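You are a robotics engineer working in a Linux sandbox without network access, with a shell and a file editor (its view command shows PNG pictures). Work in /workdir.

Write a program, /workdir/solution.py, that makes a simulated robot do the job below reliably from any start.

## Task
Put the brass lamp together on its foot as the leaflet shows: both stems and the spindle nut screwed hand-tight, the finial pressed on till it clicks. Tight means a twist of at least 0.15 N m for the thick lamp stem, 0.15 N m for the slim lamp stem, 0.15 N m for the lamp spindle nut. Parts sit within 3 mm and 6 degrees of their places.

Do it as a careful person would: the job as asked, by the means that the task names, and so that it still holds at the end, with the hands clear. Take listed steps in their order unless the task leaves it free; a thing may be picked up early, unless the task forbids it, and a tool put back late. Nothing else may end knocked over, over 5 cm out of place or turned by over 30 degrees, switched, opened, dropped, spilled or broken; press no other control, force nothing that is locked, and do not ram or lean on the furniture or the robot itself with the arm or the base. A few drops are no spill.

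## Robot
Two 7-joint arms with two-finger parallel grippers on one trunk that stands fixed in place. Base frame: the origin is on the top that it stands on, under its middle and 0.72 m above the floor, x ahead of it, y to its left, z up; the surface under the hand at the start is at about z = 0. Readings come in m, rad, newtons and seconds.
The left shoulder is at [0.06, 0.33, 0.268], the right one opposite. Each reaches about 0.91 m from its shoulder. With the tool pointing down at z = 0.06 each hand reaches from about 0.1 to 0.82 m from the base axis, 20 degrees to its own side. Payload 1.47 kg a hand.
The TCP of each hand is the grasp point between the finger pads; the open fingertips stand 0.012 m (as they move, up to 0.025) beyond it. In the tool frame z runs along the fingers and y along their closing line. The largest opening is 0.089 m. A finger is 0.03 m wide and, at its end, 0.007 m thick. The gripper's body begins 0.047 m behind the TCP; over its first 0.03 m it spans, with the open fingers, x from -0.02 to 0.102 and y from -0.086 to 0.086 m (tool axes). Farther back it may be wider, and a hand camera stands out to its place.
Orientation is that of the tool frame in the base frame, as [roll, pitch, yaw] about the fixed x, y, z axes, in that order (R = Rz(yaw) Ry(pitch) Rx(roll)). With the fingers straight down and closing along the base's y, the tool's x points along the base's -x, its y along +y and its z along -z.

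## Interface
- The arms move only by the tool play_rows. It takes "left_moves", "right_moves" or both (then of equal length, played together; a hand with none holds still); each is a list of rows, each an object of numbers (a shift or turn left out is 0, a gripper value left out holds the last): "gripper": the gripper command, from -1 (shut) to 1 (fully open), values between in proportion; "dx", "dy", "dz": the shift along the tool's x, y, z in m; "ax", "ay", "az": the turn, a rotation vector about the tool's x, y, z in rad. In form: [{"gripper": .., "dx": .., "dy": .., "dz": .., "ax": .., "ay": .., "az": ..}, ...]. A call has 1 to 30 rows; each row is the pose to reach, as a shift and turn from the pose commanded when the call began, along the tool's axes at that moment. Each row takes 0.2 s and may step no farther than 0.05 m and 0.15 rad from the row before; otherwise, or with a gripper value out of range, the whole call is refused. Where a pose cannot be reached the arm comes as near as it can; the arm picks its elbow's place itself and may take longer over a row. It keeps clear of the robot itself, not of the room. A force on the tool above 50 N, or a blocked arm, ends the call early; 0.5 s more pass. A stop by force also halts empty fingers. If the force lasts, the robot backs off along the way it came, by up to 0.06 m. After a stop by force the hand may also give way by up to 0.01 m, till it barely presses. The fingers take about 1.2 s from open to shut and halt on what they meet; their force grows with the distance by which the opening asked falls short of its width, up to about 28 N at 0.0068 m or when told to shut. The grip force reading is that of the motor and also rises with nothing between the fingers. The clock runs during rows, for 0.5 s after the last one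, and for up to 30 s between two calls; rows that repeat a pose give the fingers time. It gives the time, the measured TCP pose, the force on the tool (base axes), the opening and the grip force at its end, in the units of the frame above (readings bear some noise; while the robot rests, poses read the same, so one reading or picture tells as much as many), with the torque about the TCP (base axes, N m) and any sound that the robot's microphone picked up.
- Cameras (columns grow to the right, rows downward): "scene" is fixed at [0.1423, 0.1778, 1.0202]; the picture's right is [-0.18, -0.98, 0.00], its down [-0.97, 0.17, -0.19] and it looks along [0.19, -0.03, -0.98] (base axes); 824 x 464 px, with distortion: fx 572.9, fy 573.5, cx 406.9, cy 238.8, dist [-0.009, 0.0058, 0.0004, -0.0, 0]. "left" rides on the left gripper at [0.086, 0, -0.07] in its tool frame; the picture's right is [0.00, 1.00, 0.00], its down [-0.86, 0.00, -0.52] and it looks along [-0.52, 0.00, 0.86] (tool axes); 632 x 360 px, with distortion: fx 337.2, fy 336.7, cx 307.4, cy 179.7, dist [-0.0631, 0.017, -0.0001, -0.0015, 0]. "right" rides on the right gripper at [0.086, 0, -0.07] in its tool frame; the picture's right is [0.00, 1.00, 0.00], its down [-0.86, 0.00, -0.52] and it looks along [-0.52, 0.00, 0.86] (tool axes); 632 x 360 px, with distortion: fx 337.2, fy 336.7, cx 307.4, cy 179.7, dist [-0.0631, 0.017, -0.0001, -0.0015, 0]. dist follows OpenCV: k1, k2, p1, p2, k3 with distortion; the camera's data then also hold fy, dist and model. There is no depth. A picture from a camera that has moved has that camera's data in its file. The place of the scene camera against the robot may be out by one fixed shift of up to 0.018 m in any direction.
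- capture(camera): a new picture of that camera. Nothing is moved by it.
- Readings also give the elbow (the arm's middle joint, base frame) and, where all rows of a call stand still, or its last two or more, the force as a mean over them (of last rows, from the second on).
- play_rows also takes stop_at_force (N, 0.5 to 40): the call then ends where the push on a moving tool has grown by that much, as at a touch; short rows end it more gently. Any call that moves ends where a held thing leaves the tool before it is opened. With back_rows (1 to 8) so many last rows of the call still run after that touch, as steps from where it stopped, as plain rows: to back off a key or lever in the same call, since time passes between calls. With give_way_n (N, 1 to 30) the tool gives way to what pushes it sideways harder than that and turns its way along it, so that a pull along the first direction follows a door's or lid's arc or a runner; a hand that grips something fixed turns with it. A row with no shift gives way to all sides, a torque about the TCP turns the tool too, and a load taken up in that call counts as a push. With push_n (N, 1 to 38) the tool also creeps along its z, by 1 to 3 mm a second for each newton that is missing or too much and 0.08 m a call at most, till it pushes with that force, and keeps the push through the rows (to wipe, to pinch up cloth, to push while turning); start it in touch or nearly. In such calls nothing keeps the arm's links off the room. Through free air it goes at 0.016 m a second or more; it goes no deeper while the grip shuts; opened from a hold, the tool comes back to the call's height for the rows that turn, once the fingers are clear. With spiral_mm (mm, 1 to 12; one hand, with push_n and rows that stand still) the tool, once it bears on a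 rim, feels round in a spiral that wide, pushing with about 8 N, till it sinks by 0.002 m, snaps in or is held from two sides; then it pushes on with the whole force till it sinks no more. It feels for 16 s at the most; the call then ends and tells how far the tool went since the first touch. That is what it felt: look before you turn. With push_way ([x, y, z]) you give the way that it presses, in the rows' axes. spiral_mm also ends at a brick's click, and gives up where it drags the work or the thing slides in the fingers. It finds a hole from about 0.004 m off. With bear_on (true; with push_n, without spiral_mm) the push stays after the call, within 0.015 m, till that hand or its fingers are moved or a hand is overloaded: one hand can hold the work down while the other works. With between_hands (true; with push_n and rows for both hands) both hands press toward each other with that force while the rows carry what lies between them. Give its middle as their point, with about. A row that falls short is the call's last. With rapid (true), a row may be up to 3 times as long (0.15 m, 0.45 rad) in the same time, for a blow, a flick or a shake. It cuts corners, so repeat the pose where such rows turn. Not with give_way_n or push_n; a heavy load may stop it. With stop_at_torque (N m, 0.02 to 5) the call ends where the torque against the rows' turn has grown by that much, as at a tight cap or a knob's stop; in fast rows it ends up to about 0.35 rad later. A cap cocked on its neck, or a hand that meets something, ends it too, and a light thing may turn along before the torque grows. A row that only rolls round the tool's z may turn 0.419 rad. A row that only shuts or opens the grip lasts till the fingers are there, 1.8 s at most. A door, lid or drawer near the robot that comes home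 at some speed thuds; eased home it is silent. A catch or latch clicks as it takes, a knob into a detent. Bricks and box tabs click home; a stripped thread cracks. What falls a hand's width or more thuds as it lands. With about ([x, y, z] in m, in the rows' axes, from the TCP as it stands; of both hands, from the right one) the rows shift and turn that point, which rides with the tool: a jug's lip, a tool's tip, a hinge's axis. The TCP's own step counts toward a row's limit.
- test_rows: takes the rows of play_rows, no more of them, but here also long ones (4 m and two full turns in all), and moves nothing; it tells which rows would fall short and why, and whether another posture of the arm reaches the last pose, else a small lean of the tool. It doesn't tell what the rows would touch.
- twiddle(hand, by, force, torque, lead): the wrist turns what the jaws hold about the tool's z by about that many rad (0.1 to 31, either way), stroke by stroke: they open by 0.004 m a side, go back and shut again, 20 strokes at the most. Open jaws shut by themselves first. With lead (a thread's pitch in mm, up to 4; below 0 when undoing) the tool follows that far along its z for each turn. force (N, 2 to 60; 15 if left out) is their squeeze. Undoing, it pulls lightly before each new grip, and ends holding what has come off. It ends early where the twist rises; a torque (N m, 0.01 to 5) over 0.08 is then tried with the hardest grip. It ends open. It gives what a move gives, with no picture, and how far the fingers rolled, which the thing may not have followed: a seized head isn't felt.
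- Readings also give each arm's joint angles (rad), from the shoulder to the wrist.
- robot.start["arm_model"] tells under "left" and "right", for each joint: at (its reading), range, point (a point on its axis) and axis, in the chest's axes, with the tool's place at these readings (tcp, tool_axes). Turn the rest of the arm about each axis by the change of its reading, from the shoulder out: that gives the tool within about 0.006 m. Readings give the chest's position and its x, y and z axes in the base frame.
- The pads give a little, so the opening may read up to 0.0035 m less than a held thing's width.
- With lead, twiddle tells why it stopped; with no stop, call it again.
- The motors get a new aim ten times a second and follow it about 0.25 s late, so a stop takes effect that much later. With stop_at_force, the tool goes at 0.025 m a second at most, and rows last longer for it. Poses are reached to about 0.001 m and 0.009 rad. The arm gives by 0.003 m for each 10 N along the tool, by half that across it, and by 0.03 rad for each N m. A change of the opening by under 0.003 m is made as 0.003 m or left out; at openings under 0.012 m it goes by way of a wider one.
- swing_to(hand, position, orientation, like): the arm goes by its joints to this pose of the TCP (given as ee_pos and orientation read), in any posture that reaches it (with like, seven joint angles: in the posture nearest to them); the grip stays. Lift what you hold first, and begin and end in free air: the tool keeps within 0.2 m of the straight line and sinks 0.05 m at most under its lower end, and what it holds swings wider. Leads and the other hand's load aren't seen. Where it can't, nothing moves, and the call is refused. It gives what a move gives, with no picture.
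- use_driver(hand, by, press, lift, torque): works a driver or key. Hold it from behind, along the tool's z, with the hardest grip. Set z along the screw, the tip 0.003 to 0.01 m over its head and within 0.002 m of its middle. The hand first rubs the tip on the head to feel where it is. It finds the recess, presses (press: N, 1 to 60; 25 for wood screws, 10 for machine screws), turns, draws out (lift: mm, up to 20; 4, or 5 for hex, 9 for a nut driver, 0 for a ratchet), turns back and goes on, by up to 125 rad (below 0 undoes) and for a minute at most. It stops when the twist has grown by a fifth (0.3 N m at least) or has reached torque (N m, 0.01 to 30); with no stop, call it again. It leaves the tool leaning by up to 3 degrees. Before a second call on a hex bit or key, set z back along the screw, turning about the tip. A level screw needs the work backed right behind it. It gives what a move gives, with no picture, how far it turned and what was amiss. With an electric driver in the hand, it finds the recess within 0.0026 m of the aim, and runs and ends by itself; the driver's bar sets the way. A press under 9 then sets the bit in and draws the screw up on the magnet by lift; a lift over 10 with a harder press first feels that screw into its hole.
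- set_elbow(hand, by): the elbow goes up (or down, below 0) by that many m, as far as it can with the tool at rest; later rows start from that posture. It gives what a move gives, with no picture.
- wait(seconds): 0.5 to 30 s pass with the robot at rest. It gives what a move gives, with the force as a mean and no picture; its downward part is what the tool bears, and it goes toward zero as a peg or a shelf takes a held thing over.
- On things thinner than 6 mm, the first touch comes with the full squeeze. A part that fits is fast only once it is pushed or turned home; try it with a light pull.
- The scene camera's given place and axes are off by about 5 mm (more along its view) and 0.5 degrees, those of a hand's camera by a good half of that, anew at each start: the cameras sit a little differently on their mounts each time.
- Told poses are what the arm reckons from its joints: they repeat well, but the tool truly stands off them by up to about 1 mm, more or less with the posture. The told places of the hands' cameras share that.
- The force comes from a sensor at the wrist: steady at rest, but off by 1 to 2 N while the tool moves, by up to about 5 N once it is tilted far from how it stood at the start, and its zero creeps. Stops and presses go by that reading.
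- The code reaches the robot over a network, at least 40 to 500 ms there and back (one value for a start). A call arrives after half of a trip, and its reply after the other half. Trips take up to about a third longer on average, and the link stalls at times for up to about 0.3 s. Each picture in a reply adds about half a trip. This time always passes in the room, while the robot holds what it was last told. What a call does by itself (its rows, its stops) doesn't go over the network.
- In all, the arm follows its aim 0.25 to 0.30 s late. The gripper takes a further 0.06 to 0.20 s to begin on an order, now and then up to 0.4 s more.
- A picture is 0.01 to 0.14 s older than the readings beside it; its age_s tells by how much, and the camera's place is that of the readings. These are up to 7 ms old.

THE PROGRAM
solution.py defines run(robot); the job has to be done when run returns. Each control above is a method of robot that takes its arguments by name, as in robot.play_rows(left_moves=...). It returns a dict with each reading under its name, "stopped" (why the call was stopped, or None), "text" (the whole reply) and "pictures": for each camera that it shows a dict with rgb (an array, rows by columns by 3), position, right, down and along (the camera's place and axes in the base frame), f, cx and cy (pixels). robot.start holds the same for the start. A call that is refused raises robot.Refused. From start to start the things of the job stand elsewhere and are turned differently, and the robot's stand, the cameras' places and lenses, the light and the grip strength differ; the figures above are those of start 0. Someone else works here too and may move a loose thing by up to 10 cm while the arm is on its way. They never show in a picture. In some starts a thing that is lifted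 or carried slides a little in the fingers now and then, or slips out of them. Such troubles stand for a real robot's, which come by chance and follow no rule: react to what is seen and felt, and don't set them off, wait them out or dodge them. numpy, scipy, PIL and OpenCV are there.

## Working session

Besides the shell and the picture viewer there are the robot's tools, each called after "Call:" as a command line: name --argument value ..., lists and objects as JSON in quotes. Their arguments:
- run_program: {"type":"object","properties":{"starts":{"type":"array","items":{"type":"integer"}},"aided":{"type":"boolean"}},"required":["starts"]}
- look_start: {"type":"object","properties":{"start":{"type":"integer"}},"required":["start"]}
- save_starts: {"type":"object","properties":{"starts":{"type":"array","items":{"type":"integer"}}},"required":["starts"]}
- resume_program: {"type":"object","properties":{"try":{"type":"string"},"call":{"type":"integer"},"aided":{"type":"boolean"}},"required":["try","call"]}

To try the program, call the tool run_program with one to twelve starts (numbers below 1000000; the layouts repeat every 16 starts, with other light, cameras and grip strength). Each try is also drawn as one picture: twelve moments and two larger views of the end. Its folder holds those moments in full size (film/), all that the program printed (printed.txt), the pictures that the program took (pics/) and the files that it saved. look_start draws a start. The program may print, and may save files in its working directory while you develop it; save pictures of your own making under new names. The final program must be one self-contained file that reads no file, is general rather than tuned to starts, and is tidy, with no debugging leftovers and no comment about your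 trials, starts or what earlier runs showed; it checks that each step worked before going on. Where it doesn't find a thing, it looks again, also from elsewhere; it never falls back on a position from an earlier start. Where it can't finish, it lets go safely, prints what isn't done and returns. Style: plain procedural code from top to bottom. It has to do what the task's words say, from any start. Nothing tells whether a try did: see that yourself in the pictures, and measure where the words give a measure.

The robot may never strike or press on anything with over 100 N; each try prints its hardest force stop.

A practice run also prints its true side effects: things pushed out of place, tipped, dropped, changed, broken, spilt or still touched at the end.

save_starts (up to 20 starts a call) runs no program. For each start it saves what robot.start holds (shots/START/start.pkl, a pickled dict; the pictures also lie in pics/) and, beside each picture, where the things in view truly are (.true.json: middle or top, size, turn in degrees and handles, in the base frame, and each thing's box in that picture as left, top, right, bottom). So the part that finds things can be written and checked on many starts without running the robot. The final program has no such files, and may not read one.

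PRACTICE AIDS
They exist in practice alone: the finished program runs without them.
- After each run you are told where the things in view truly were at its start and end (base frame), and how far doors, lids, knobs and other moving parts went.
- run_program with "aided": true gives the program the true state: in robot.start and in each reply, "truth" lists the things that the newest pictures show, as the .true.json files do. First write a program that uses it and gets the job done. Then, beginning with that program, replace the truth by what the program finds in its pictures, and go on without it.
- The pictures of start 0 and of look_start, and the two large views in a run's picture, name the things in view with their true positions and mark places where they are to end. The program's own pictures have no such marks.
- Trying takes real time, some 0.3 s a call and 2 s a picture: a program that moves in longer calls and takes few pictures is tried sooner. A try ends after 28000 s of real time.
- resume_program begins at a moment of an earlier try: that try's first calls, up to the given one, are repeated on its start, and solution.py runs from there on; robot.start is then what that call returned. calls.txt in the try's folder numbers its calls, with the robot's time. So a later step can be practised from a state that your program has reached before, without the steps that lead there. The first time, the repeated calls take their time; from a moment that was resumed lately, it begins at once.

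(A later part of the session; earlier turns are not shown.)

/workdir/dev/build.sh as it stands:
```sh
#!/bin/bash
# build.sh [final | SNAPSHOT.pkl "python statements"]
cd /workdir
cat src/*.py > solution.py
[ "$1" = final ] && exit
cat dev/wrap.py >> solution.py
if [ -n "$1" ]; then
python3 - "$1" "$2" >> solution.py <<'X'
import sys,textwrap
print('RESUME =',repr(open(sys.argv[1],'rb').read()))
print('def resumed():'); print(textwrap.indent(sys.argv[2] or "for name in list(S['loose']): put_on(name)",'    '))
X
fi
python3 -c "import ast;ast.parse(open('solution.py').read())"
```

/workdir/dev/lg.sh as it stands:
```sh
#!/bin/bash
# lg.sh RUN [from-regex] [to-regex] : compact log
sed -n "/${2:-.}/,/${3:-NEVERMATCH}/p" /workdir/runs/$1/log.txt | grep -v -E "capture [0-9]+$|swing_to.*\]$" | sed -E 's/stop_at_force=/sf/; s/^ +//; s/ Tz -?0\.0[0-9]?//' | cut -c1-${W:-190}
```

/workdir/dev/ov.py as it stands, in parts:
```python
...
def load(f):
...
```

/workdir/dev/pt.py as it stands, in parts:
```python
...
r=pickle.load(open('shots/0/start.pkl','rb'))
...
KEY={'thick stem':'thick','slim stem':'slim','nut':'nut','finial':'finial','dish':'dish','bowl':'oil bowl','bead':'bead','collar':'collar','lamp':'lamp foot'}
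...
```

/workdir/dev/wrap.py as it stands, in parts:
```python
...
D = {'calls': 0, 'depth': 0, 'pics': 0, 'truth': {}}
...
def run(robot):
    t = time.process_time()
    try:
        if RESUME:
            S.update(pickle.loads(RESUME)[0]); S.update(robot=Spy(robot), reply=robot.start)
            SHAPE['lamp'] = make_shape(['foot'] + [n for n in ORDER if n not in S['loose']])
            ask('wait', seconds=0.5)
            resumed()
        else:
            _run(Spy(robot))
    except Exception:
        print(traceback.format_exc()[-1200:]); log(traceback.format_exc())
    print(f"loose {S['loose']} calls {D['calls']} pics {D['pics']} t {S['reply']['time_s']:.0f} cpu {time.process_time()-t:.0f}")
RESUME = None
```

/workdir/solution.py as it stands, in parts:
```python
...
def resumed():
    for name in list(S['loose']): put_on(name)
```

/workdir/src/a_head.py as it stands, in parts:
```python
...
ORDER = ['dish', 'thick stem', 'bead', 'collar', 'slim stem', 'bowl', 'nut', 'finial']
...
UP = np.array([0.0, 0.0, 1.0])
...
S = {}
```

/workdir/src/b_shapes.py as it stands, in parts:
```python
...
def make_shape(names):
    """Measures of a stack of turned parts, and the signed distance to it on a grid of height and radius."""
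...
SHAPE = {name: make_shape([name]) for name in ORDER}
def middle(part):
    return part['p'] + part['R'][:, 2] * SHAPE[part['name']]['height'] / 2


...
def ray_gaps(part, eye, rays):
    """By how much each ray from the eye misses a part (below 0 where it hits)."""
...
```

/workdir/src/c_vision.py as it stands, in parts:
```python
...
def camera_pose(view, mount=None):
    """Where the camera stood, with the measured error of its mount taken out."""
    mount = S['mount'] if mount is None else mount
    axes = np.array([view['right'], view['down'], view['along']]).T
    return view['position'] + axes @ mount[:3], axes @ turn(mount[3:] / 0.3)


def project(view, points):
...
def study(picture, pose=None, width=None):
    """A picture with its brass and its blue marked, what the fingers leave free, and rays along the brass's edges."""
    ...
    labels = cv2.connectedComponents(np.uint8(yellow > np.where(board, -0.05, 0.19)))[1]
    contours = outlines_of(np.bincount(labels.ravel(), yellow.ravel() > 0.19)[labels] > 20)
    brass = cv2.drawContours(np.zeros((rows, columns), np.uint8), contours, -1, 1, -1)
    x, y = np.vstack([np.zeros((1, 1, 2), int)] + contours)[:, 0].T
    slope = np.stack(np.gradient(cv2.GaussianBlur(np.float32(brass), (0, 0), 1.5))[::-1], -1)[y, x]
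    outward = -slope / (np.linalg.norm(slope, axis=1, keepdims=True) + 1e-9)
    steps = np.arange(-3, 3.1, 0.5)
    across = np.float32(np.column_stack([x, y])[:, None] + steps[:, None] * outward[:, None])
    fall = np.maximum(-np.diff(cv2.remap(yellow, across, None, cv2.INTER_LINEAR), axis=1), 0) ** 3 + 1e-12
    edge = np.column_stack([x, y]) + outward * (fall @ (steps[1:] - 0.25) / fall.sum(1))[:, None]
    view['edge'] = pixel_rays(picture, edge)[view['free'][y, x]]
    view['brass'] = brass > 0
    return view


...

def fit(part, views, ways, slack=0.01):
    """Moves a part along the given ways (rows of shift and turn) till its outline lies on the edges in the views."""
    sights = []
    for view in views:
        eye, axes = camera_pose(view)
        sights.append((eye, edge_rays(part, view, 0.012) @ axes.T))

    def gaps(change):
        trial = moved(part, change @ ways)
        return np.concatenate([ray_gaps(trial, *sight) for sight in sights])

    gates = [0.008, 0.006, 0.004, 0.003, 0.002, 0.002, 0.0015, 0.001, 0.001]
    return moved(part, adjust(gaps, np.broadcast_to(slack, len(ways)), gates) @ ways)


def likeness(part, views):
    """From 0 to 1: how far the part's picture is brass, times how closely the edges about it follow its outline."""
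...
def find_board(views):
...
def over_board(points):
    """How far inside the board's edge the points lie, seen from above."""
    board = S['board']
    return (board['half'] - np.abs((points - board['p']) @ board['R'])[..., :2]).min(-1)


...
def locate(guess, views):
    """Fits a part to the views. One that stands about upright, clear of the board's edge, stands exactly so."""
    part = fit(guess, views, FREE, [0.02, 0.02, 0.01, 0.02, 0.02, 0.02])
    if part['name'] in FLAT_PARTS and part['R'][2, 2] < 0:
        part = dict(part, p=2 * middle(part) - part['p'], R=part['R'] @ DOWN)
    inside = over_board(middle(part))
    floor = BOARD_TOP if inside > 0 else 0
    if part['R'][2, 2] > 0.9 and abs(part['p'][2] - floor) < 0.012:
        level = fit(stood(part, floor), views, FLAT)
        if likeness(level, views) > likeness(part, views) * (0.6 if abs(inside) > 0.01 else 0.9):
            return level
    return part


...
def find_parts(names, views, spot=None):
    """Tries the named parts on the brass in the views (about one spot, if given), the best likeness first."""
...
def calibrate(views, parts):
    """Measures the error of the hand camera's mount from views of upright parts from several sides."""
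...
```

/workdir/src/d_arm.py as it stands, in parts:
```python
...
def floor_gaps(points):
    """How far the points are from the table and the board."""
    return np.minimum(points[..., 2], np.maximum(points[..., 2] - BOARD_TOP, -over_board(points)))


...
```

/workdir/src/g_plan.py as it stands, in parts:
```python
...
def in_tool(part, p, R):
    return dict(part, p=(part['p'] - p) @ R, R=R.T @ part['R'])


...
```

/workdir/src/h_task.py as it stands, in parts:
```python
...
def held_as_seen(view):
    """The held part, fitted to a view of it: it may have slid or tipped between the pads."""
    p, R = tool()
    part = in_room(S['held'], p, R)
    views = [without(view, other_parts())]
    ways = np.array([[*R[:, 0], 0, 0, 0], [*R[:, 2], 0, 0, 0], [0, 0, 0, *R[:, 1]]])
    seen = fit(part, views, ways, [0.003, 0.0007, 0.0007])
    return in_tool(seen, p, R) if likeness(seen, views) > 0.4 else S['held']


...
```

View /workdir/pics/ov.png

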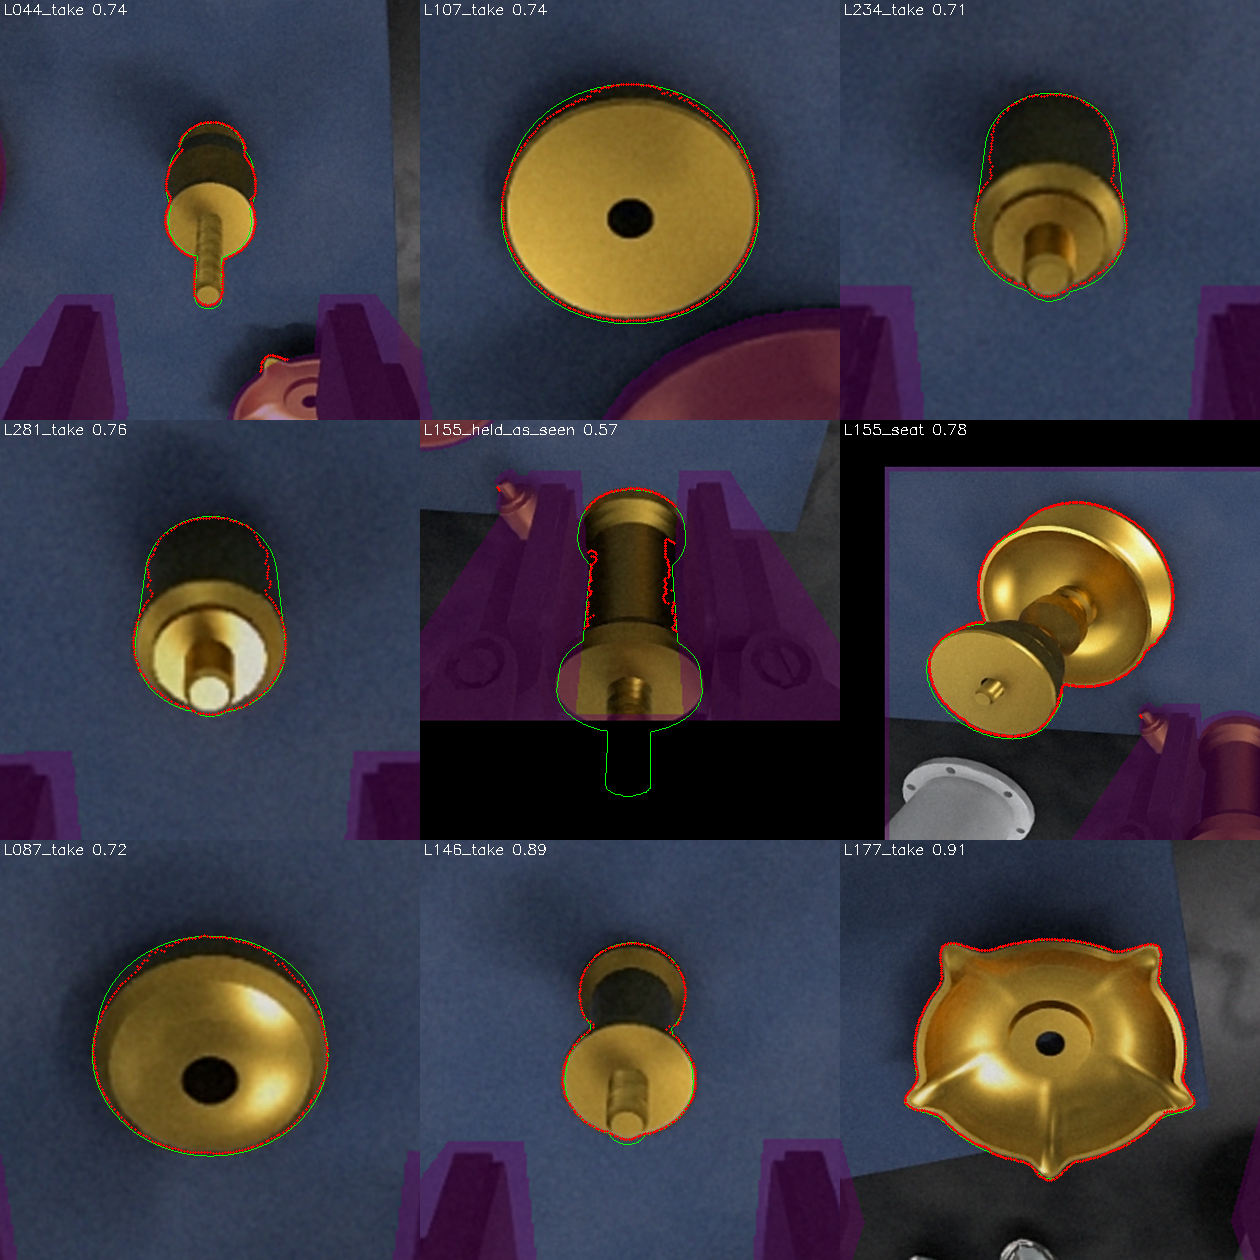

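```bash
cd /workdir; python3 - <<'E'
s=open('src/c_vision.py').read()
s=s.replace("""    fall = np.maximum(-np.diff(cv2.remap(yellow, across, None, cv2.INTER_LINEAR), axis=1), 0) ** 3 + 1e-12
""","""    shades = np.minimum(cv2.remap(yellow, across, None, cv2.INTER_LINEAR), np.where(board[y, x], 0.12, 1)[:, None])
    fall = np.maximum(-np.diff(shades, axis=1), 0) ** 3 + 1e-12
""")
s=s.replace("""def fit(part, views, ways, slack=0.01):
    \"\"\"Moves a part along the given ways (rows of shift and turn) till its outline lies on the edges in the views.\"\"\"
""","""def rest_gap(part):
    \"\"\"How far the part is from resting on the table or the board.\"\"\"
    axis = part['R'][:, 2]
    down = axis * axis[2] - UP
    return floor_gaps(part['p'] + SHAPE[part['name']]['outline'] @ [axis, down / (np.linalg.norm(down) + 1e-6)]).min()


def fit(part, views, ways, slack=0.01, resting=False):
    \"\"\"Moves a part along the given ways (rows of shift and turn) till its outline lies on the edges in the views.\"\"\"
""")
s=s.replace("""        return np.concatenate([ray_gaps(trial, *sight) for sight in sights])
""","""        rest = np.full(200, rest_gap(trial) / 2) if resting else []
        return np.concatenate([rest] + [ray_gaps(trial, *sight) for sight in sights])
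""")
s=s.replace("[0.02, 0.02, 0.01, 0.02, 0.02, 0.02])","[0.02, 0.02, 0.01, 0.02, 0.02, 0.02], resting=True)")
open('src/c_vision.py','w').write(s)
E
RE=1 python3 dev/ov.py 018_start10 44 107 234 87 96 53 117 197 ; cat > dev/vt.py <<'E'
import sys,pickle,time,glob
exec(open('dev/pt.py').read().split("if __name__")[0])
def views_of(o): return [study(p,(np.array(r['left_ee_pos']),Rotation.from_euler('xyz',r['left_orientation']).as_matrix()),r['left_gripper_width']) for c,p,r,t in o]
for s in [int(a) for a in sys.argv[1:]]:
    o=pickle.load(open(f'runs/014_start{s}/shots.pkl','rb')); S['mount']=np.zeros(6); SHAPE['lamp']=make_shape(['foot']); t0=time.time()
    V=views_of(o[:9]); S['board']=find_board(V[:5]); calibrate(V,[p for p in find_parts(['lamp','dish','bowl'],V[:5]).values() if over_board(p['p'])>0.02]); F=find_parts(['lamp']+ORDER,V[:5])
    T={t['name']:t for x in o for t in x[3]}
    c=lambda n:np.array([v for k,v in T.items() if KEY[n] in k][0]['centre'])
    print(s,np.round(S['mount']*1e3,1),f'{time.time()-t0:.0f}s',' | '.join(f"{n[:4]} "+(','.join(f'{v:.1f}' for v in (middle(F[n])-c(n))*1e3)+f' {likeness(F[n],V[:5]):.2f}' if n in F else '-') for n in ['lamp']+ORDER))
E
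export OMP_NUM_THREADS=1; (python3 dev/vt.py 0 1 5 7 > /tmp/a.txt &  python3 dev/vt.py 8 10 12 14 > /tmp/b.txt; wait); cat /tmp/a.txt /tmp/b.txt
```

```text
runs/018_start10/L044_take.pkl [0.1 0.3 0. ] [438.9 148.9  57. ]
runs/018_start10/L107_take.pkl [ 0.  -0.1  0. ] [298.  273.4  14. ]
runs/018_start10/L234_take.pkl [-0.5 -0.9  0. ] [437.8  98.3  29. ]
runs/018_start10/L087_take.pkl [-0.2 -0.1  0. ] [416.1 250.2  19. ]
runs/018_start10/L096_held_as_seen.pkl [-0.4 -0.9  0. ] [344.2 265.2 179.4]
runs/018_start10/L096_seat.pkl [0.3 0.1 0. ] [301.1 175.   77. ]
runs/018_start10/L053_held_as_seen.pkl [0.4 0.3 0. ] [327.3  78.4 131.4]
runs/018_start10/L053_seat.pkl [ 0.5 -0.4  0. ] [301.5 175.   33.5]
runs/018_start10/L117_held_as_seen.pkl [ 0.2 -0.   0. ] [301.   75.6 174.3]
runs/018_start10/L117_seat.pkl [ 0.3 -0.3  0. ] [300.6 174.5  77. ]
runs/018_start10/L197_take.pkl [-0.  0.  0.] [190.  131.3  18.1]
0 [-0.7  0.4  1.   0.3  0.3  1.9] 14s lamp - | dish - | thic -3.2,1.1,7.6 0.66 | bead 2.6,-0.5,6.5 0.69 | coll -0.9,0.1,0.0 0.54 | slim -1.2,2.2,1.9 0.53 | bowl -37.9,222.0,0.0 0.56 | nut 9.0,7.8,7.2 0.57 | fini -0.0,-3.8,3.8 0.64
1 [ 0.7 -3.   4.1 -3.4 -0.8 -1.6] 14s lamp -1.3,-0.5,-0.5 0.69 | dish -1.1,-1.4,0.0 0.51 | thic -1.5,-2.1,0.2 0.78 | bead 1.4,-2.1,5.7 0.79 | coll -1.2,-0.7,0.0 0.77 | slim 0.4,-0.9,1.1 0.70 | bowl 1.5,-1.3,0.0 0.59 | nut 0.1,-0.6,-0.2 0.88 | fini -1.9,0.1,-1.3 0.64
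5 [ 0.4  0.4  4.1 -3.  -1.  -1.5] 13s lamp 1.5,-0.7,-0.5 0.71 | dish 0.7,-0.7,0.0 0.52 | thic 1.3,-0.6,-2.8 0.75 | bead 2.2,-0.4,0.0 0.83 | coll 1.8,-0.3,0.0 0.68 | slim 1.3,0.7,-0.5 0.68 | bowl -0.7,4.0,0.0 0.56 | nut 1.1,-0.6,-2.3 0.82 | fini 1.4,-0.1,-0.5 0.70Traceback (most recent call last):
  File "/workdir/dev/vt.py", line 6, in <module>
    V=views_of(o[:9]); S['board']=find_board(V[:5]); calibrate(V,[p for p in find_parts(['lamp','dish','bowl'],V[:5]).values() if over_board(p['p'])>0.02]); F=find_parts(['lamp']+ORDER,V[:5])
                                                     ~~~~~~~~~^^^^^^^^^^^^^^^^^^^^^^^^^^^^^^^^^^^^^^^^^^^^^^^^^^^^^^^^^^^^^^^^^^^^^^^^^^^^^^^^^^^^^^^^^^^^^
  File "<string>", line 393, in calibrate
  File "<string>", line 216, in adjust
  File "<string>", line 389, in gaps
ValueError: need at least one array to concatenate
Traceback (most recent call last):
  File "/workdir/dev/vt.py", line 6, in <module>
    V=views_of(o[:9]); S['board']=find_board(V[:5]); calibrate(V,[p for p in find_parts(['lamp','dish','bowl'],V[:5]).values() if over_board(p['p'])>0.02]); F=find_parts(['lamp']+ORDER,V[:5])
                                                     ~~~~~~~~~^^^^^^^^^^^^^^^^^^^^^^^^^^^^^^^^^^^^^^^^^^^^^^^^^^^^^^^^^^^^^^^^^^^^^^^^^^^^^^^^^^^^^^^^^^^^^
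  File "<string>", line 393, in calibrate
  File "<string>", line 216, in adjust
  File "<string>", line 389, in gaps
ValueError: need at least one array to concatenate
```

```bash
cd /workdir; cat > /tmp/m.py <<'E'
exec(open('dev/pt.py').read().split("if __name__")[0])
out=[]
for s,k in ((7,0),(8,1),(0,0),(10,5)):
    c,p,r,t=pickle.load(open(f'runs/014_start{s}/shots.pkl','rb'))[k]
    v=study(p,(np.array(r['left_ee_pos']),Rotation.from_euler('xyz',r['left_orientation']).as_matrix()),r['left_gripper_width'])
    img=np.uint8(255*(p['rgb'][...,::-1]/255)**0.7).copy(); eye,axes=camera_pose(v)
    x,y=np.int32(project(v,eye+v['edge']@axes.T).round()).T; img[y.clip(0,359),x.clip(0,631)]=(0,0,255); out.append(img)
cv2.imwrite('pics/ov.png',np.vstack([np.hstack(out[:2]),np.hstack(out[2:])]))
E
python3 /tmp/m.py
```

```text
(no output)
```

View /workdir/pics/ov.png

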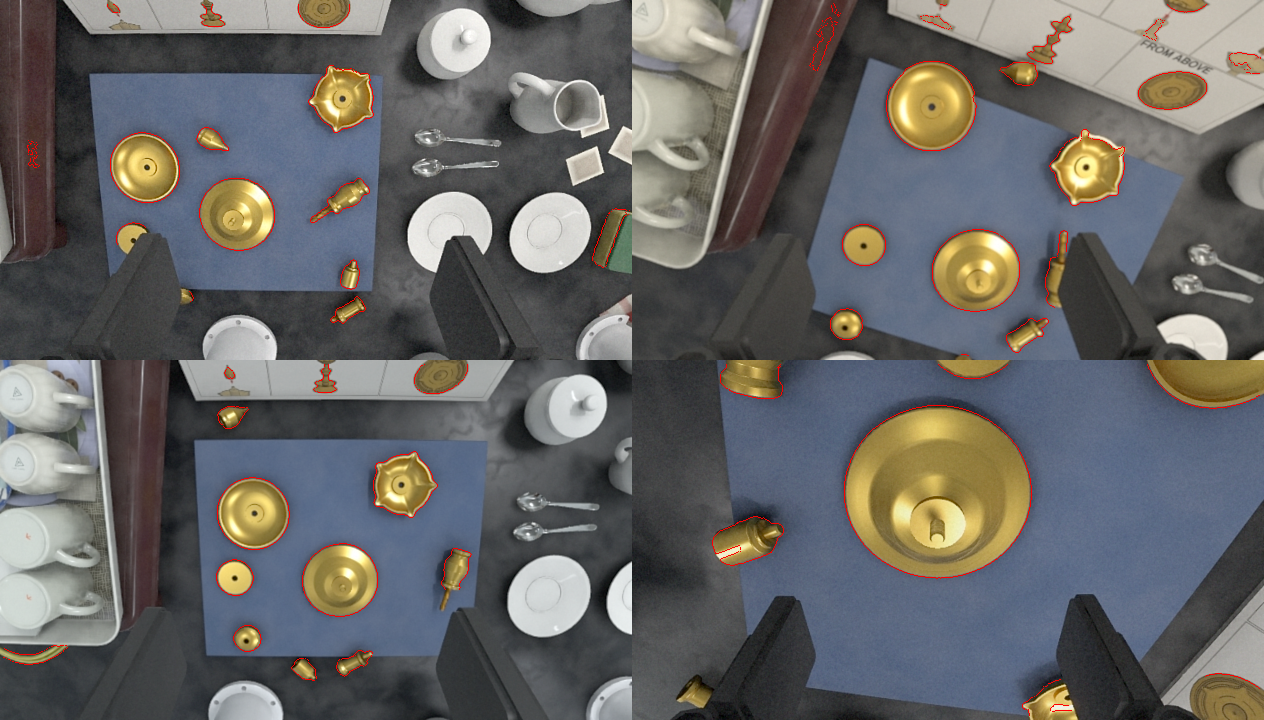

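```bash
cd /workdir; python3 - <<'E'
s=open('src/c_vision.py').read()
s=s.replace("""    shades = np.minimum(cv2.remap(yellow, across, None, cv2.INTER_LINEAR), np.where(board[y, x], 0.12, 1)[:, None])
    fall = np.maximum(-np.diff(shades, axis=1), 0) ** 3 + 1e-12
""","""    fall = np.maximum(-np.diff(cv2.remap(yellow, across, None, cv2.INTER_LINEAR), axis=1), 0) ** 3 + 1e-12
""")
open('src/c_vision.py','w').write(s)
E
export OMP_NUM_THREADS=1; (python3 dev/vt.py 0 1 5 7 > /tmp/a.txt &  python3 dev/vt.py 8 10 12 14 > /tmp/b.txt; wait); cat /tmp/a.txt /tmp/b.txt
```

```text
0 [-0.1 -2.9  4.2 -1.2 -1.9 -1.3] 13s lamp -1.7,0.9,-0.5 0.71 | dish -0.9,0.9,0.0 0.77 | thic -0.8,1.7,1.6 0.87 | bead -1.2,0.7,0.0 0.79 | coll -0.9,0.9,0.0 0.82 | slim -0.6,2.5,0.8 0.78 | bowl -3.1,-0.8,0.0 0.79 | nut 0.9,0.6,4.5 0.73 | fini -1.5,-0.7,2.9 0.68
1 [ 0.2 -1.6  2.1 -2.1 -0.4 -1.3] 12s lamp -1.2,-0.6,-0.5 0.89 | dish -0.9,-0.8,0.0 0.69 | thic -2.2,-2.2,0.3 0.85 | bead -1.4,-1.2,0.0 0.85 | coll -1.3,-0.2,-0.0 0.90 | slim -0.0,-1.1,0.4 0.70 | bowl 2.7,-2.0,0.0 0.69 | nut -0.3,-1.3,-0.4 0.84 | fini -0.5,-0.6,-1.3 0.65
5 [ 0.5  1.1  2.  -3.1 -1.  -2. ] 13s lamp 0.8,-0.5,-0.5 0.91 | dish 0.3,-0.4,0.0 0.77 | thic 1.4,-1.2,-1.9 0.85 | bead 0.7,-0.5,0.0 0.93 | coll 0.8,0.0,0.0 0.90 | slim -0.0,0.5,-0.4 0.76 | bowl 0.6,4.9,0.0 0.64 | nut -0.0,-0.6,-0.5 0.88 | fini 0.9,0.1,-0.6 0.87
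7 [-0.7 -1.   4.2 -4.   1.8 -3.2] 13s lamp -0.9,-1.6,-0.5 0.92 | dish -0.5,-2.8,0.0 0.71 | thic -0.1,-2.0,-1.0 0.89 | bead 0.5,-2.0,0.6 0.77 | coll -0.6,-1.2,-0.0 0.92 | slim 0.4,-1.3,1.2 0.84 | bowl -4.9,-2.4,0.0 0.76 | nut -1.2,-1.6,-1.0 0.91 | fini -0.3,-1.3,-1.5 0.89
8 [ 1.7 -0.3  1.  -1.8  0.4  0. ] 13s lamp 0.2,-0.1,-0.5 0.84 | dish -0.0,0.6,0.0 0.52 | thic 0.1,0.2,-0.8 0.88 | bead -0.7,-0.7,0.0 0.83 | coll -0.3,0.5,-0.0 0.90 | slim 0.2,0.4,-1.0 0.85 | bowl -2.8,3.9,0.0 0.57 | nut 1.1,-1.9,-0.5 0.76 | fini -0.6,1.1,0.4 0.63
10 [ 1.4 -2.3  0.9 -2.3  0.2  1.5] 12s lamp -0.8,0.1,-0.5 0.90 | dish -1.8,0.2,0.0 0.73 | thic -0.6,0.2,-0.3 0.91 | bead -0.1,-0.0,0.0 0.92 | coll -0.5,0.6,-0.0 0.93 | slim 0.7,1.7,1.6 0.84 | bowl -0.6,6.3,0.0 0.72 | nut -1.6,-0.0,-1.4 0.87 | fini 0.0,0.1,-1.5 0.79
12 [ 2.  -4.9 -1.4 -2.1  0.4 -1.5] 13s lamp -0.2,1.0,-0.5 0.90 | dish -0.2,1.7,0.0 0.66 | thic -1.0,1.7,-0.7 0.90 | bead 0.3,0.9,0.0 0.91 | coll -0.0,1.3,0.0 0.93 | slim 1.5,0.5,0.9 0.74 | bowl -2.3,-0.7,-0.0 0.71 | nut 0.2,2.2,-0.9 0.89 | fini -0.3,0.8,-2.2 0.53
14 [-0.9 -3.9  7.8 -2.9  0.7 -0.5] 13s lamp 1.5,0.3,-0.5 0.88 | dish 1.1,-0.4,0.0 0.64 | thic 2.3,1.0,-0.8 0.89 | bead 1.9,0.5,0.0 0.92 | coll 1.6,0.8,-0.0 0.91 | slim 0.6,0.6,-0.5 0.80 | bowl 0.1,-2.2,0.0 0.63 | nut 2.6,-0.3,-0.5 0.74 | fini 1.1,0.8,-1.4 0.72
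```

```bash
cd /workdir; python3 - <<'E'
s=open('src/h_task.py').read()
s=s.replace("""    return in_tool(seen, p, R) if likeness(seen, views) > 0.4 else S['held']""",
"""    slid = np.linalg.norm(seen['p'] - part['p']) > 0.0015 or seen['R'][:, 2] @ part['R'][:, 2] < 0.999
    return in_tool(seen, p, R) if likeness(seen, views) > 0.4 and slid else S['held']""")
open('src/h_task.py','w').write(s)
s=open('dev/wrap.py').read()
s=s.replace("            S.update(pickle.loads(RESUME)[0]);","            D['calls'] = FIRST; S.update(pickle.loads(RESUME)[0]);")
open('dev/wrap.py','w').write(s)
s=open('dev/build.sh').read()
s=s.replace("print('def resumed():')","import os; print('FIRST =',int(os.environ.get('FIRST') or sys.argv[1].split('/')[-1][1:].split('_')[0]))\nprint('def resumed():')")
open('dev/build.sh','w').write(s)
E
ls runs/018_start10/S*put_on*; sed -n '312,316p' runs/018_start10/calls.txt; FIRST=313 dev/build.sh runs/018_start10/S192_put_on.pkl
```

```text
runs/018_start10/S001_put_on.pkl
runs/018_start10/S066_put_on.pkl
runs/018_start10/S102_put_on.pkl
runs/018_start10/S123_put_on.pkl
runs/018_start10/S173_put_on.pkl
runs/018_start10/S192_put_on.pkl
312 748.7 s play_rows
313 750.0 s play_rows
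314 753.3 s play_rows
315 755.5 s swing_to
316 757.6 s swing_to
```

Call:
resume_program --try "018_start10" --call 313 --aided true

```text
start 10: the program ran to its end; ended at 1160 s after 132 calls; force stops 0; side effects: none; picture: runs/019_start10/film.png
truly, at the start (base frame, m): lamp drip dish middle [0.419, 0.312, 0.016], turned 73.0 degrees; round lamp bead middle [0.233, 0.353, 0.019], turned -164.0 degrees; flat lamp collar middle [0.299, 0.273, 0.014], turned -96.0 degrees; spouted oil bowl middle [0.463, 0.002, 0.018], turned -15.0 degrees; thick lamp stem middle [0.203, 0.269, 0.025], turned 85.0 degrees; slim lamp stem middle [0.132, -0.08, 0.013], turned 49.0 degrees; lamp spindle nut middle [0.192, 0.129, 0.022], turned 39.0 degrees; pointed lamp finial middle [0.51, 0.336, 0.023], turned 4.0 degrees; mug middle [0.383, 0.525, 0.124], turned -128.0 degrees; mug middle [0.314, 0.532, 0.124], turned -114.0 degrees; tea cup middle [0.473, 0.531, 0.116], turned -97.0 degrees; sugar bowl lid middle [0.55, -0.125, 0.076], turned -90.0 degrees; tea cup middle [0.547, 0.523, 0.116], turned -92.0 degrees; sugar bowl middle [0.55, -0.125, 0.033], turned -90.0 degrees; lamp leaflet middle [0.665, 0.175, 0.133], turned -90.0 degrees; serving tray middle [0.45, 0.6, 0.1], turned -90.0 degrees
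truly, at the end (base frame, m): lamp drip dish middle [0.301, 0.174, 0.05], turned 73.0 degrees; round lamp bead middle [0.301, 0.174, 0.116], turned -169.0 degrees; flat lamp collar middle [0.301, 0.174, 0.131], turned -167.0 degrees; spouted oil bowl middle [0.297, 0.174, 0.187], turned -95.0 degrees; thick lamp stem middle [0.301, 0.174, 0.097], turned 145.0 degrees; slim lamp stem middle [0.301, 0.174, 0.164], turned 33.0 degrees; lamp spindle nut middle [0.301, 0.174, 0.204], turned 126.0 degrees; pointed lamp finial middle [0.301, 0.174, 0.236], turned 179.0 degrees; lamp foot middle [0.301, 0.174, 0.034], turned -91.0 degrees; blue polishing board middle [0.342, 0.175, 0.005], turned -90.0 degrees; milk jug middle [0.48, -0.25, 0.05], turned 60.0 degrees; saucer middle [0.275, -0.32, 0.009], turned -90.0 degrees; saucer middle [0.275, -0.155, 0.009], turned -90.0 degrees; teaspoon middle [0.38, -0.16, 0.007], turned 93.0 degrees; tea bag middle [0.382, -0.375, 0.004], turned 24.0 degrees; teaspoon middle [0.42, -0.16, 0.007], turned 86.0 degrees
Traceback (most recent call last):
  File "solution.py", line 1120, in run
    resumed()
    ~~~~~~~^^
  File "solution.py", line 1130, in resumed
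    for name in list(S['loose']): put_on(name)
                                  ~~~~~~^^^^^^
  File "solution.py", line 1085, in outer
    try: r = inner(*a, **k)
             ~~~~~^^^^^^^^^
  File "solution.py", line 1008, in put_on
    raise RuntimeError(f'the {name} would not go home')
RuntimeError: the finial would not go home

loose ['finial'] calls 445 pics 12 t 1160 cpu 10
```

```bash
cd /workdir; W=250 dev/lg.sh 019_start10 '> seat' | grep -v -E "^[0-9]+ t[0-9]+ (1xgripper-0|[0-9]+xd.* sf(8|5|15) |4xdz-50)" | head -70
```

```text
> seat
like held_as_seen 0.87 nut mid [311.2 75.5 241.4] az -16 tilt 0.7 truth [309.0 75.0 242.0] tilt 0
< held_as_seen base [0.6 0.0 34.5] axis [ 0.    -0.002 -1.   ] -> base [0.6 0.0 34.5] axis [ 0.    -0.002 -1.   ]
like seat 0.72 lamp mid [301.3 174.9 102.8] az 0 tilt 0.0 truth [302.0 176.0 34.0] tilt 0
366 t841 7xdx-0.47,dy-1e+02,dz0.86 [299.9 175.5 254.7] F 0.8 0.2 -1.3 w24.5/25.5
367 t843 5xdx0.82,dy1,dz22 sf4 [301.2 174.1 233.7] F 0.9 0.1 -0.9 w24.5/25.5
368 t845 18xdx-0.36,dy-0.45,dz18 sf3 [301.5 173.5 225.6] F 1.2 -0.2 0.1 w24.5/25.8 STOP 10: force
369 t862 1x push_n=8 spiral_mm=4 [301.4 173.6 225.2] F -2.1 -5.7 6.5 w24.5/25.5 the left tool went since the first touch: [-0.0001, 0.0, -0.0003]
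< seat True
> screw_on
370 t864 6xaz0.6 push_n=6 [301.4 173.5 225.2] F -1.2 -7.0 4.7 w24.5/25.0
371 t927 twiddle by=31 force=15 torque=0.05 lead=1.25 [300.5 175.1 222.2] F 1.4 0.3 0.5 w37.7/0.1 fingers rolled: 16.581 strokes: 6
372 t998 twiddle by=31 force=15 torque=0.05 lead=1.25 [300.4 174.8 218.6] F 1.5 0.3 -0.1 w37.9/0.1 fingers rolled: 15.708 strokes: 6
373 t1046 twiddle by=31 force=15 torque=0.05 lead=1.25 [300.7 175.4 218.4] F 1.4 0.1 -0.1 w37.7/0.0 fingers rolled: 4.66 strokes: 6 stopped: the twist at the wrist rose to the torque asked for
374 t1048 1xgripper-1 [300.7 175.4 218.4] F 1.7 0.0 0.2 w24.0/26.0
375 t1048 1xaz0.03 push_n=8 [300.9 175.4 218.4] F -0.8 2.3 6.3 Tz 0.11 w24.0/26.0
376 t1049 1xaz0.03 push_n=8 [301.0 175.3 218.4] F -1.7 3.1 8.5 Tz 0.13 w24.5/25.8
377 t1050 1xaz0.03 push_n=8 [301.0 175.3 218.4] F 0.6 3.6 8.1 Tz 0.18 w24.5/25.9
378 t1051 1xaz0.03 push_n=8 [301.0 175.2 218.3] F 0.8 3.3 8.0 Tz 0.16 w24.5/25.5
379 t1052 1xaz0.03 push_n=8 [301.1 175.2 218.3] F 0.4 3.1 7.6 Tz 0.2 w24.5/26.2
380 t1053 1xaz0.03 push_n=8 [301.1 175.2 218.3] F 0.4 3.0 8.0 Tz 0.19 w24.5/26.2
381 t1054 1xaz0.03 push_n=8 [301.2 175.1 218.3] F 0.7 3.2 8.1 Tz 0.21 w24.5/25.8
382 t1055 1xaz0.03 push_n=8 [301.2 175.0 218.3] F 1.0 3.6 7.9 Tz 0.23 w24.5/26.2
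383 t1056 1xaz0.03 push_n=8 [301.2 175.1 218.2] F 1.0 3.1 8.0 Tz 0.22 w24.5/25.9
384 t1056 1xaz0.03 push_n=8 [301.4 175.1 218.2] F 0.7 3.3 7.8 Tz 0.29 w24.5/25.7
385 t1057 1xaz0.03 push_n=8 [301.5 175.1 218.2] F 0.6 3.3 7.9 Tz 0.28 w24.5/25.7
386 t1058 1xaz0.03 push_n=8 [301.4 175.1 218.2] F 1.7 0.6 6.8 Tz 0.3 w24.5/25.8
< screw_on True
388 t1062 4xdz-60 [300.0 176.1 273.9] F 1.3 0.3 -0.1 w37.7/0.0
< put_on None
> put_on finial
> take finial
< plan_grip lay merit 4.1 w 25 lean 5 roll 2 pitch 90 of finial mid [510.5 335.4 21.1] az 1 tilt 85.4
like take 0.76 finial mid [510.2 339.5 21.1] az 3 tilt 85.4 truth [510.0 340.0 22.0] tilt 90
395 t1074 7xdx0.39,dz6.7 sf3 [500.8 339.8 36.4] F 1.6 0.5 -0.1 w37.7/0.0
< take lay merit 4.1 w 25 lean 5 roll 2
like held_as_seen 0.83 finial mid [511.5 339.7 61.7] az 3 tilt 87.0 truth [510.0 340.0 62.0] tilt 90
< held_as_seen base [-13.7 -0.0 16.2] axis [ 1.    -0.    -0.005] -> base [-12.2 -0.0 15.0] axis [ 1.    -0.     0.022]
> set_down lay
402 t1085 7xdx-0.42,dz32 sf4 [406.9 303.3 44.6] F 1.6 0.3 -1.0 w26.9/25.6
403 t1088 20xdx-0.45,dz20 sf3 [407.3 303.5 36.9] F 1.4 0.0 0.4 w26.9/25.6 STOP 11: force
< set_down None
> take finial
< plan_grip stand merit 5.1 w 25 lean 18 roll -0 pitch 72 of finial mid [416.8 300.1 21.6] az -20 tilt 89.9
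like take 0.87 finial mid [415.0 300.4 21.6] az -19 tilt 89.9 truth [415.0 301.0 22.0] tilt 90
412 t1101 6xdy-0.9,dz5.4 sf3 [417.2 299.6 39.2] F 1.4 0.5 -0.1 w38.9/0.0
< take stand merit 5.1 w 25 lean 18 roll -0
like held_as_seen 0.67 finial mid [414.8 300.5 61.4] az -19 tilt 89.8 truth [414.0 301.0 62.0] tilt 90
< held_as_seen base [-18.4 -0.0 23.6] axis [ 0.952 -0.001 -0.305] -> base [-18.4 -0.0 23.6] axis [ 0.952 -0.001 -0.305]
> set_down stand
420 t1115 7xdx-30,dz9.8 sf4 [444.1 41.3 42.7] F 1.8 0.2 -0.4 Tz -0.17 w26.9/24.9
421 t1118 21xdx-20,dz6.4 sf3 [444.3 40.8 36.2] F 0.7 -0.6 2.6 Tz -0.12 w26.9/25.6 STOP 9: force
< set_down None
> take finial
< plan_grip lamp merit 5.7 w 25 lean 0 roll 0 pitch 0 of finial mid [441.4 24.2 31.0] az 0 tilt 0.0
like take 0.83 finial mid [438.7 26.2 31.0] az 0 tilt 0.0 truth [441.0 26.0 31.0] tilt 0
431 t1133 7xdz6.3 sf3 [438.8 26.0 36.6] F 1.5 0.3 0.1 w39.1/0.0
< take lamp merit 5.7 w 25 lean 0 roll 0
> seat
like held_as_seen 0.42 finial mid [398.2 200.8 271.5] az 143 tilt 0.3 truth [397.0 204.0 272.0] tilt 0
< held_as_seen base [0.3 0.0 27.8] axis [ 0. -0. -1.] -> base [0.3 0.0 27.8] axis [ 0. -0. -1.]
like seat 0.60 lamp mid [299.8 174.4 116.7] az 0 tilt 0.0 truth [300.0 174.0 34.0] tilt 0
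438 t1145 7xdy1e+02,dz-0.36 [299.2 174.3 277.2] F 1.4 0.3 -1.3 w26.4/25.4
439 t1146 4xdx-0.36,dy-0.43,dz20 sf4 [299.4 175.1 257.6] F 1.7 0.5 -0.5 w26.4/25.4
440 t1149 18xdx0.38,dz17 sf3 [300.3 174.3 251.6] F 1.3 -0.1 0.5 w26.4/25.0 STOP 10: force
441 t1152 1x push_n=8 spiral_mm=4 [301.0 173.2 244.1] F 1.8 -0.8 0.1 w25.9/24.4 the left tool went since the first touch: [0.0003, -0.001, -0.0073] STOP 1: it sank and bears again, or is held from two sides
< seat True
> press_on
442 t1153 1xgripper-1 [301.0 173.2 244.1] F 0.8 -0.7 -0.5 w25.9/24.6
443 t1157 15x push_n=38 [302.7 170.0 219.2] F -14.3 3.9 38.1 w25.7/23.0 heard: snap
```

```bash
cd /workdir; ls -la --time-style=full-iso runs/019_start10 | sed -n '1,12p'; stat -c '%y %n' runs/01[6-9]_start10/{solution.py,film.png}; grep -n "snap" -r runs/019_start10/*.txt | head -3
```

```text
total 25532
drwxr-xr-x  4 agent agent    4096 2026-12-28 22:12:35.348651003 +0000 .
drwxr-xr-x 28 agent agent    4096 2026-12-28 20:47:22.176464120 +0000 ..
-rw-r--r--  1 agent agent 1143719 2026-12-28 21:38:24.898994402 +0000 L319_take.pkl
-rw-r--r--  1 agent agent 1140095 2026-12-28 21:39:07.108512886 +0000 L327_held_as_seen.pkl
-rw-r--r--  1 agent agent 1146408 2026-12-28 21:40:16.306735371 +0000 L337_take.pkl
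-rw-r--r--  1 agent agent 1143719 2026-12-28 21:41:05.664479559 +0000 L345_held_as_seen.pkl
-rw-r--r--  1 agent agent 1146720 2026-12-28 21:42:10.309250046 +0000 L356_take.pkl
-rw-r--r--  1 agent agent 1143863 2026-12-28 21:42:59.241823460 +0000 L365_held_as_seen.pkl
-rw-r--r--  1 agent agent 1157045 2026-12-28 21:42:59.274315288 +0000 L365_seat.pkl
-rw-r--r--  1 agent agent 1147577 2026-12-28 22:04:23.437157635 +0000 L392_take.pkl
-rw-r--r--  1 agent agent 1146185 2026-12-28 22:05:13.187575180 +0000 L400_held_as_seen.pkl
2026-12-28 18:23:46.037991836 +0000 runs/016_start10/solution.py
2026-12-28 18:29:09.066664052 +0000 runs/017_start10/solution.py
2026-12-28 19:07:22.946927426 +0000 runs/018_start10/solution.py
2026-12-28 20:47:22.183420124 +0000 runs/019_start10/solution.py
1970-01-01 00:00:00.000000000 +0000 runs/016_start10/film.png
1970-01-01 00:00:00.000000000 +0000 runs/017_start10/film.png
1970-01-01 00:00:00.000000000 +0000 runs/018_start10/film.png
1970-01-01 00:00:00.000000000 +0000 runs/019_start10/film.png
runs/019_start10/log.txt:173:    443 t1157 15x push_n=38 [302.7 170.0 219.2] F -14.3 3.9 38.1 Tz 0.04 w25.7/23.0 heard: snap
```

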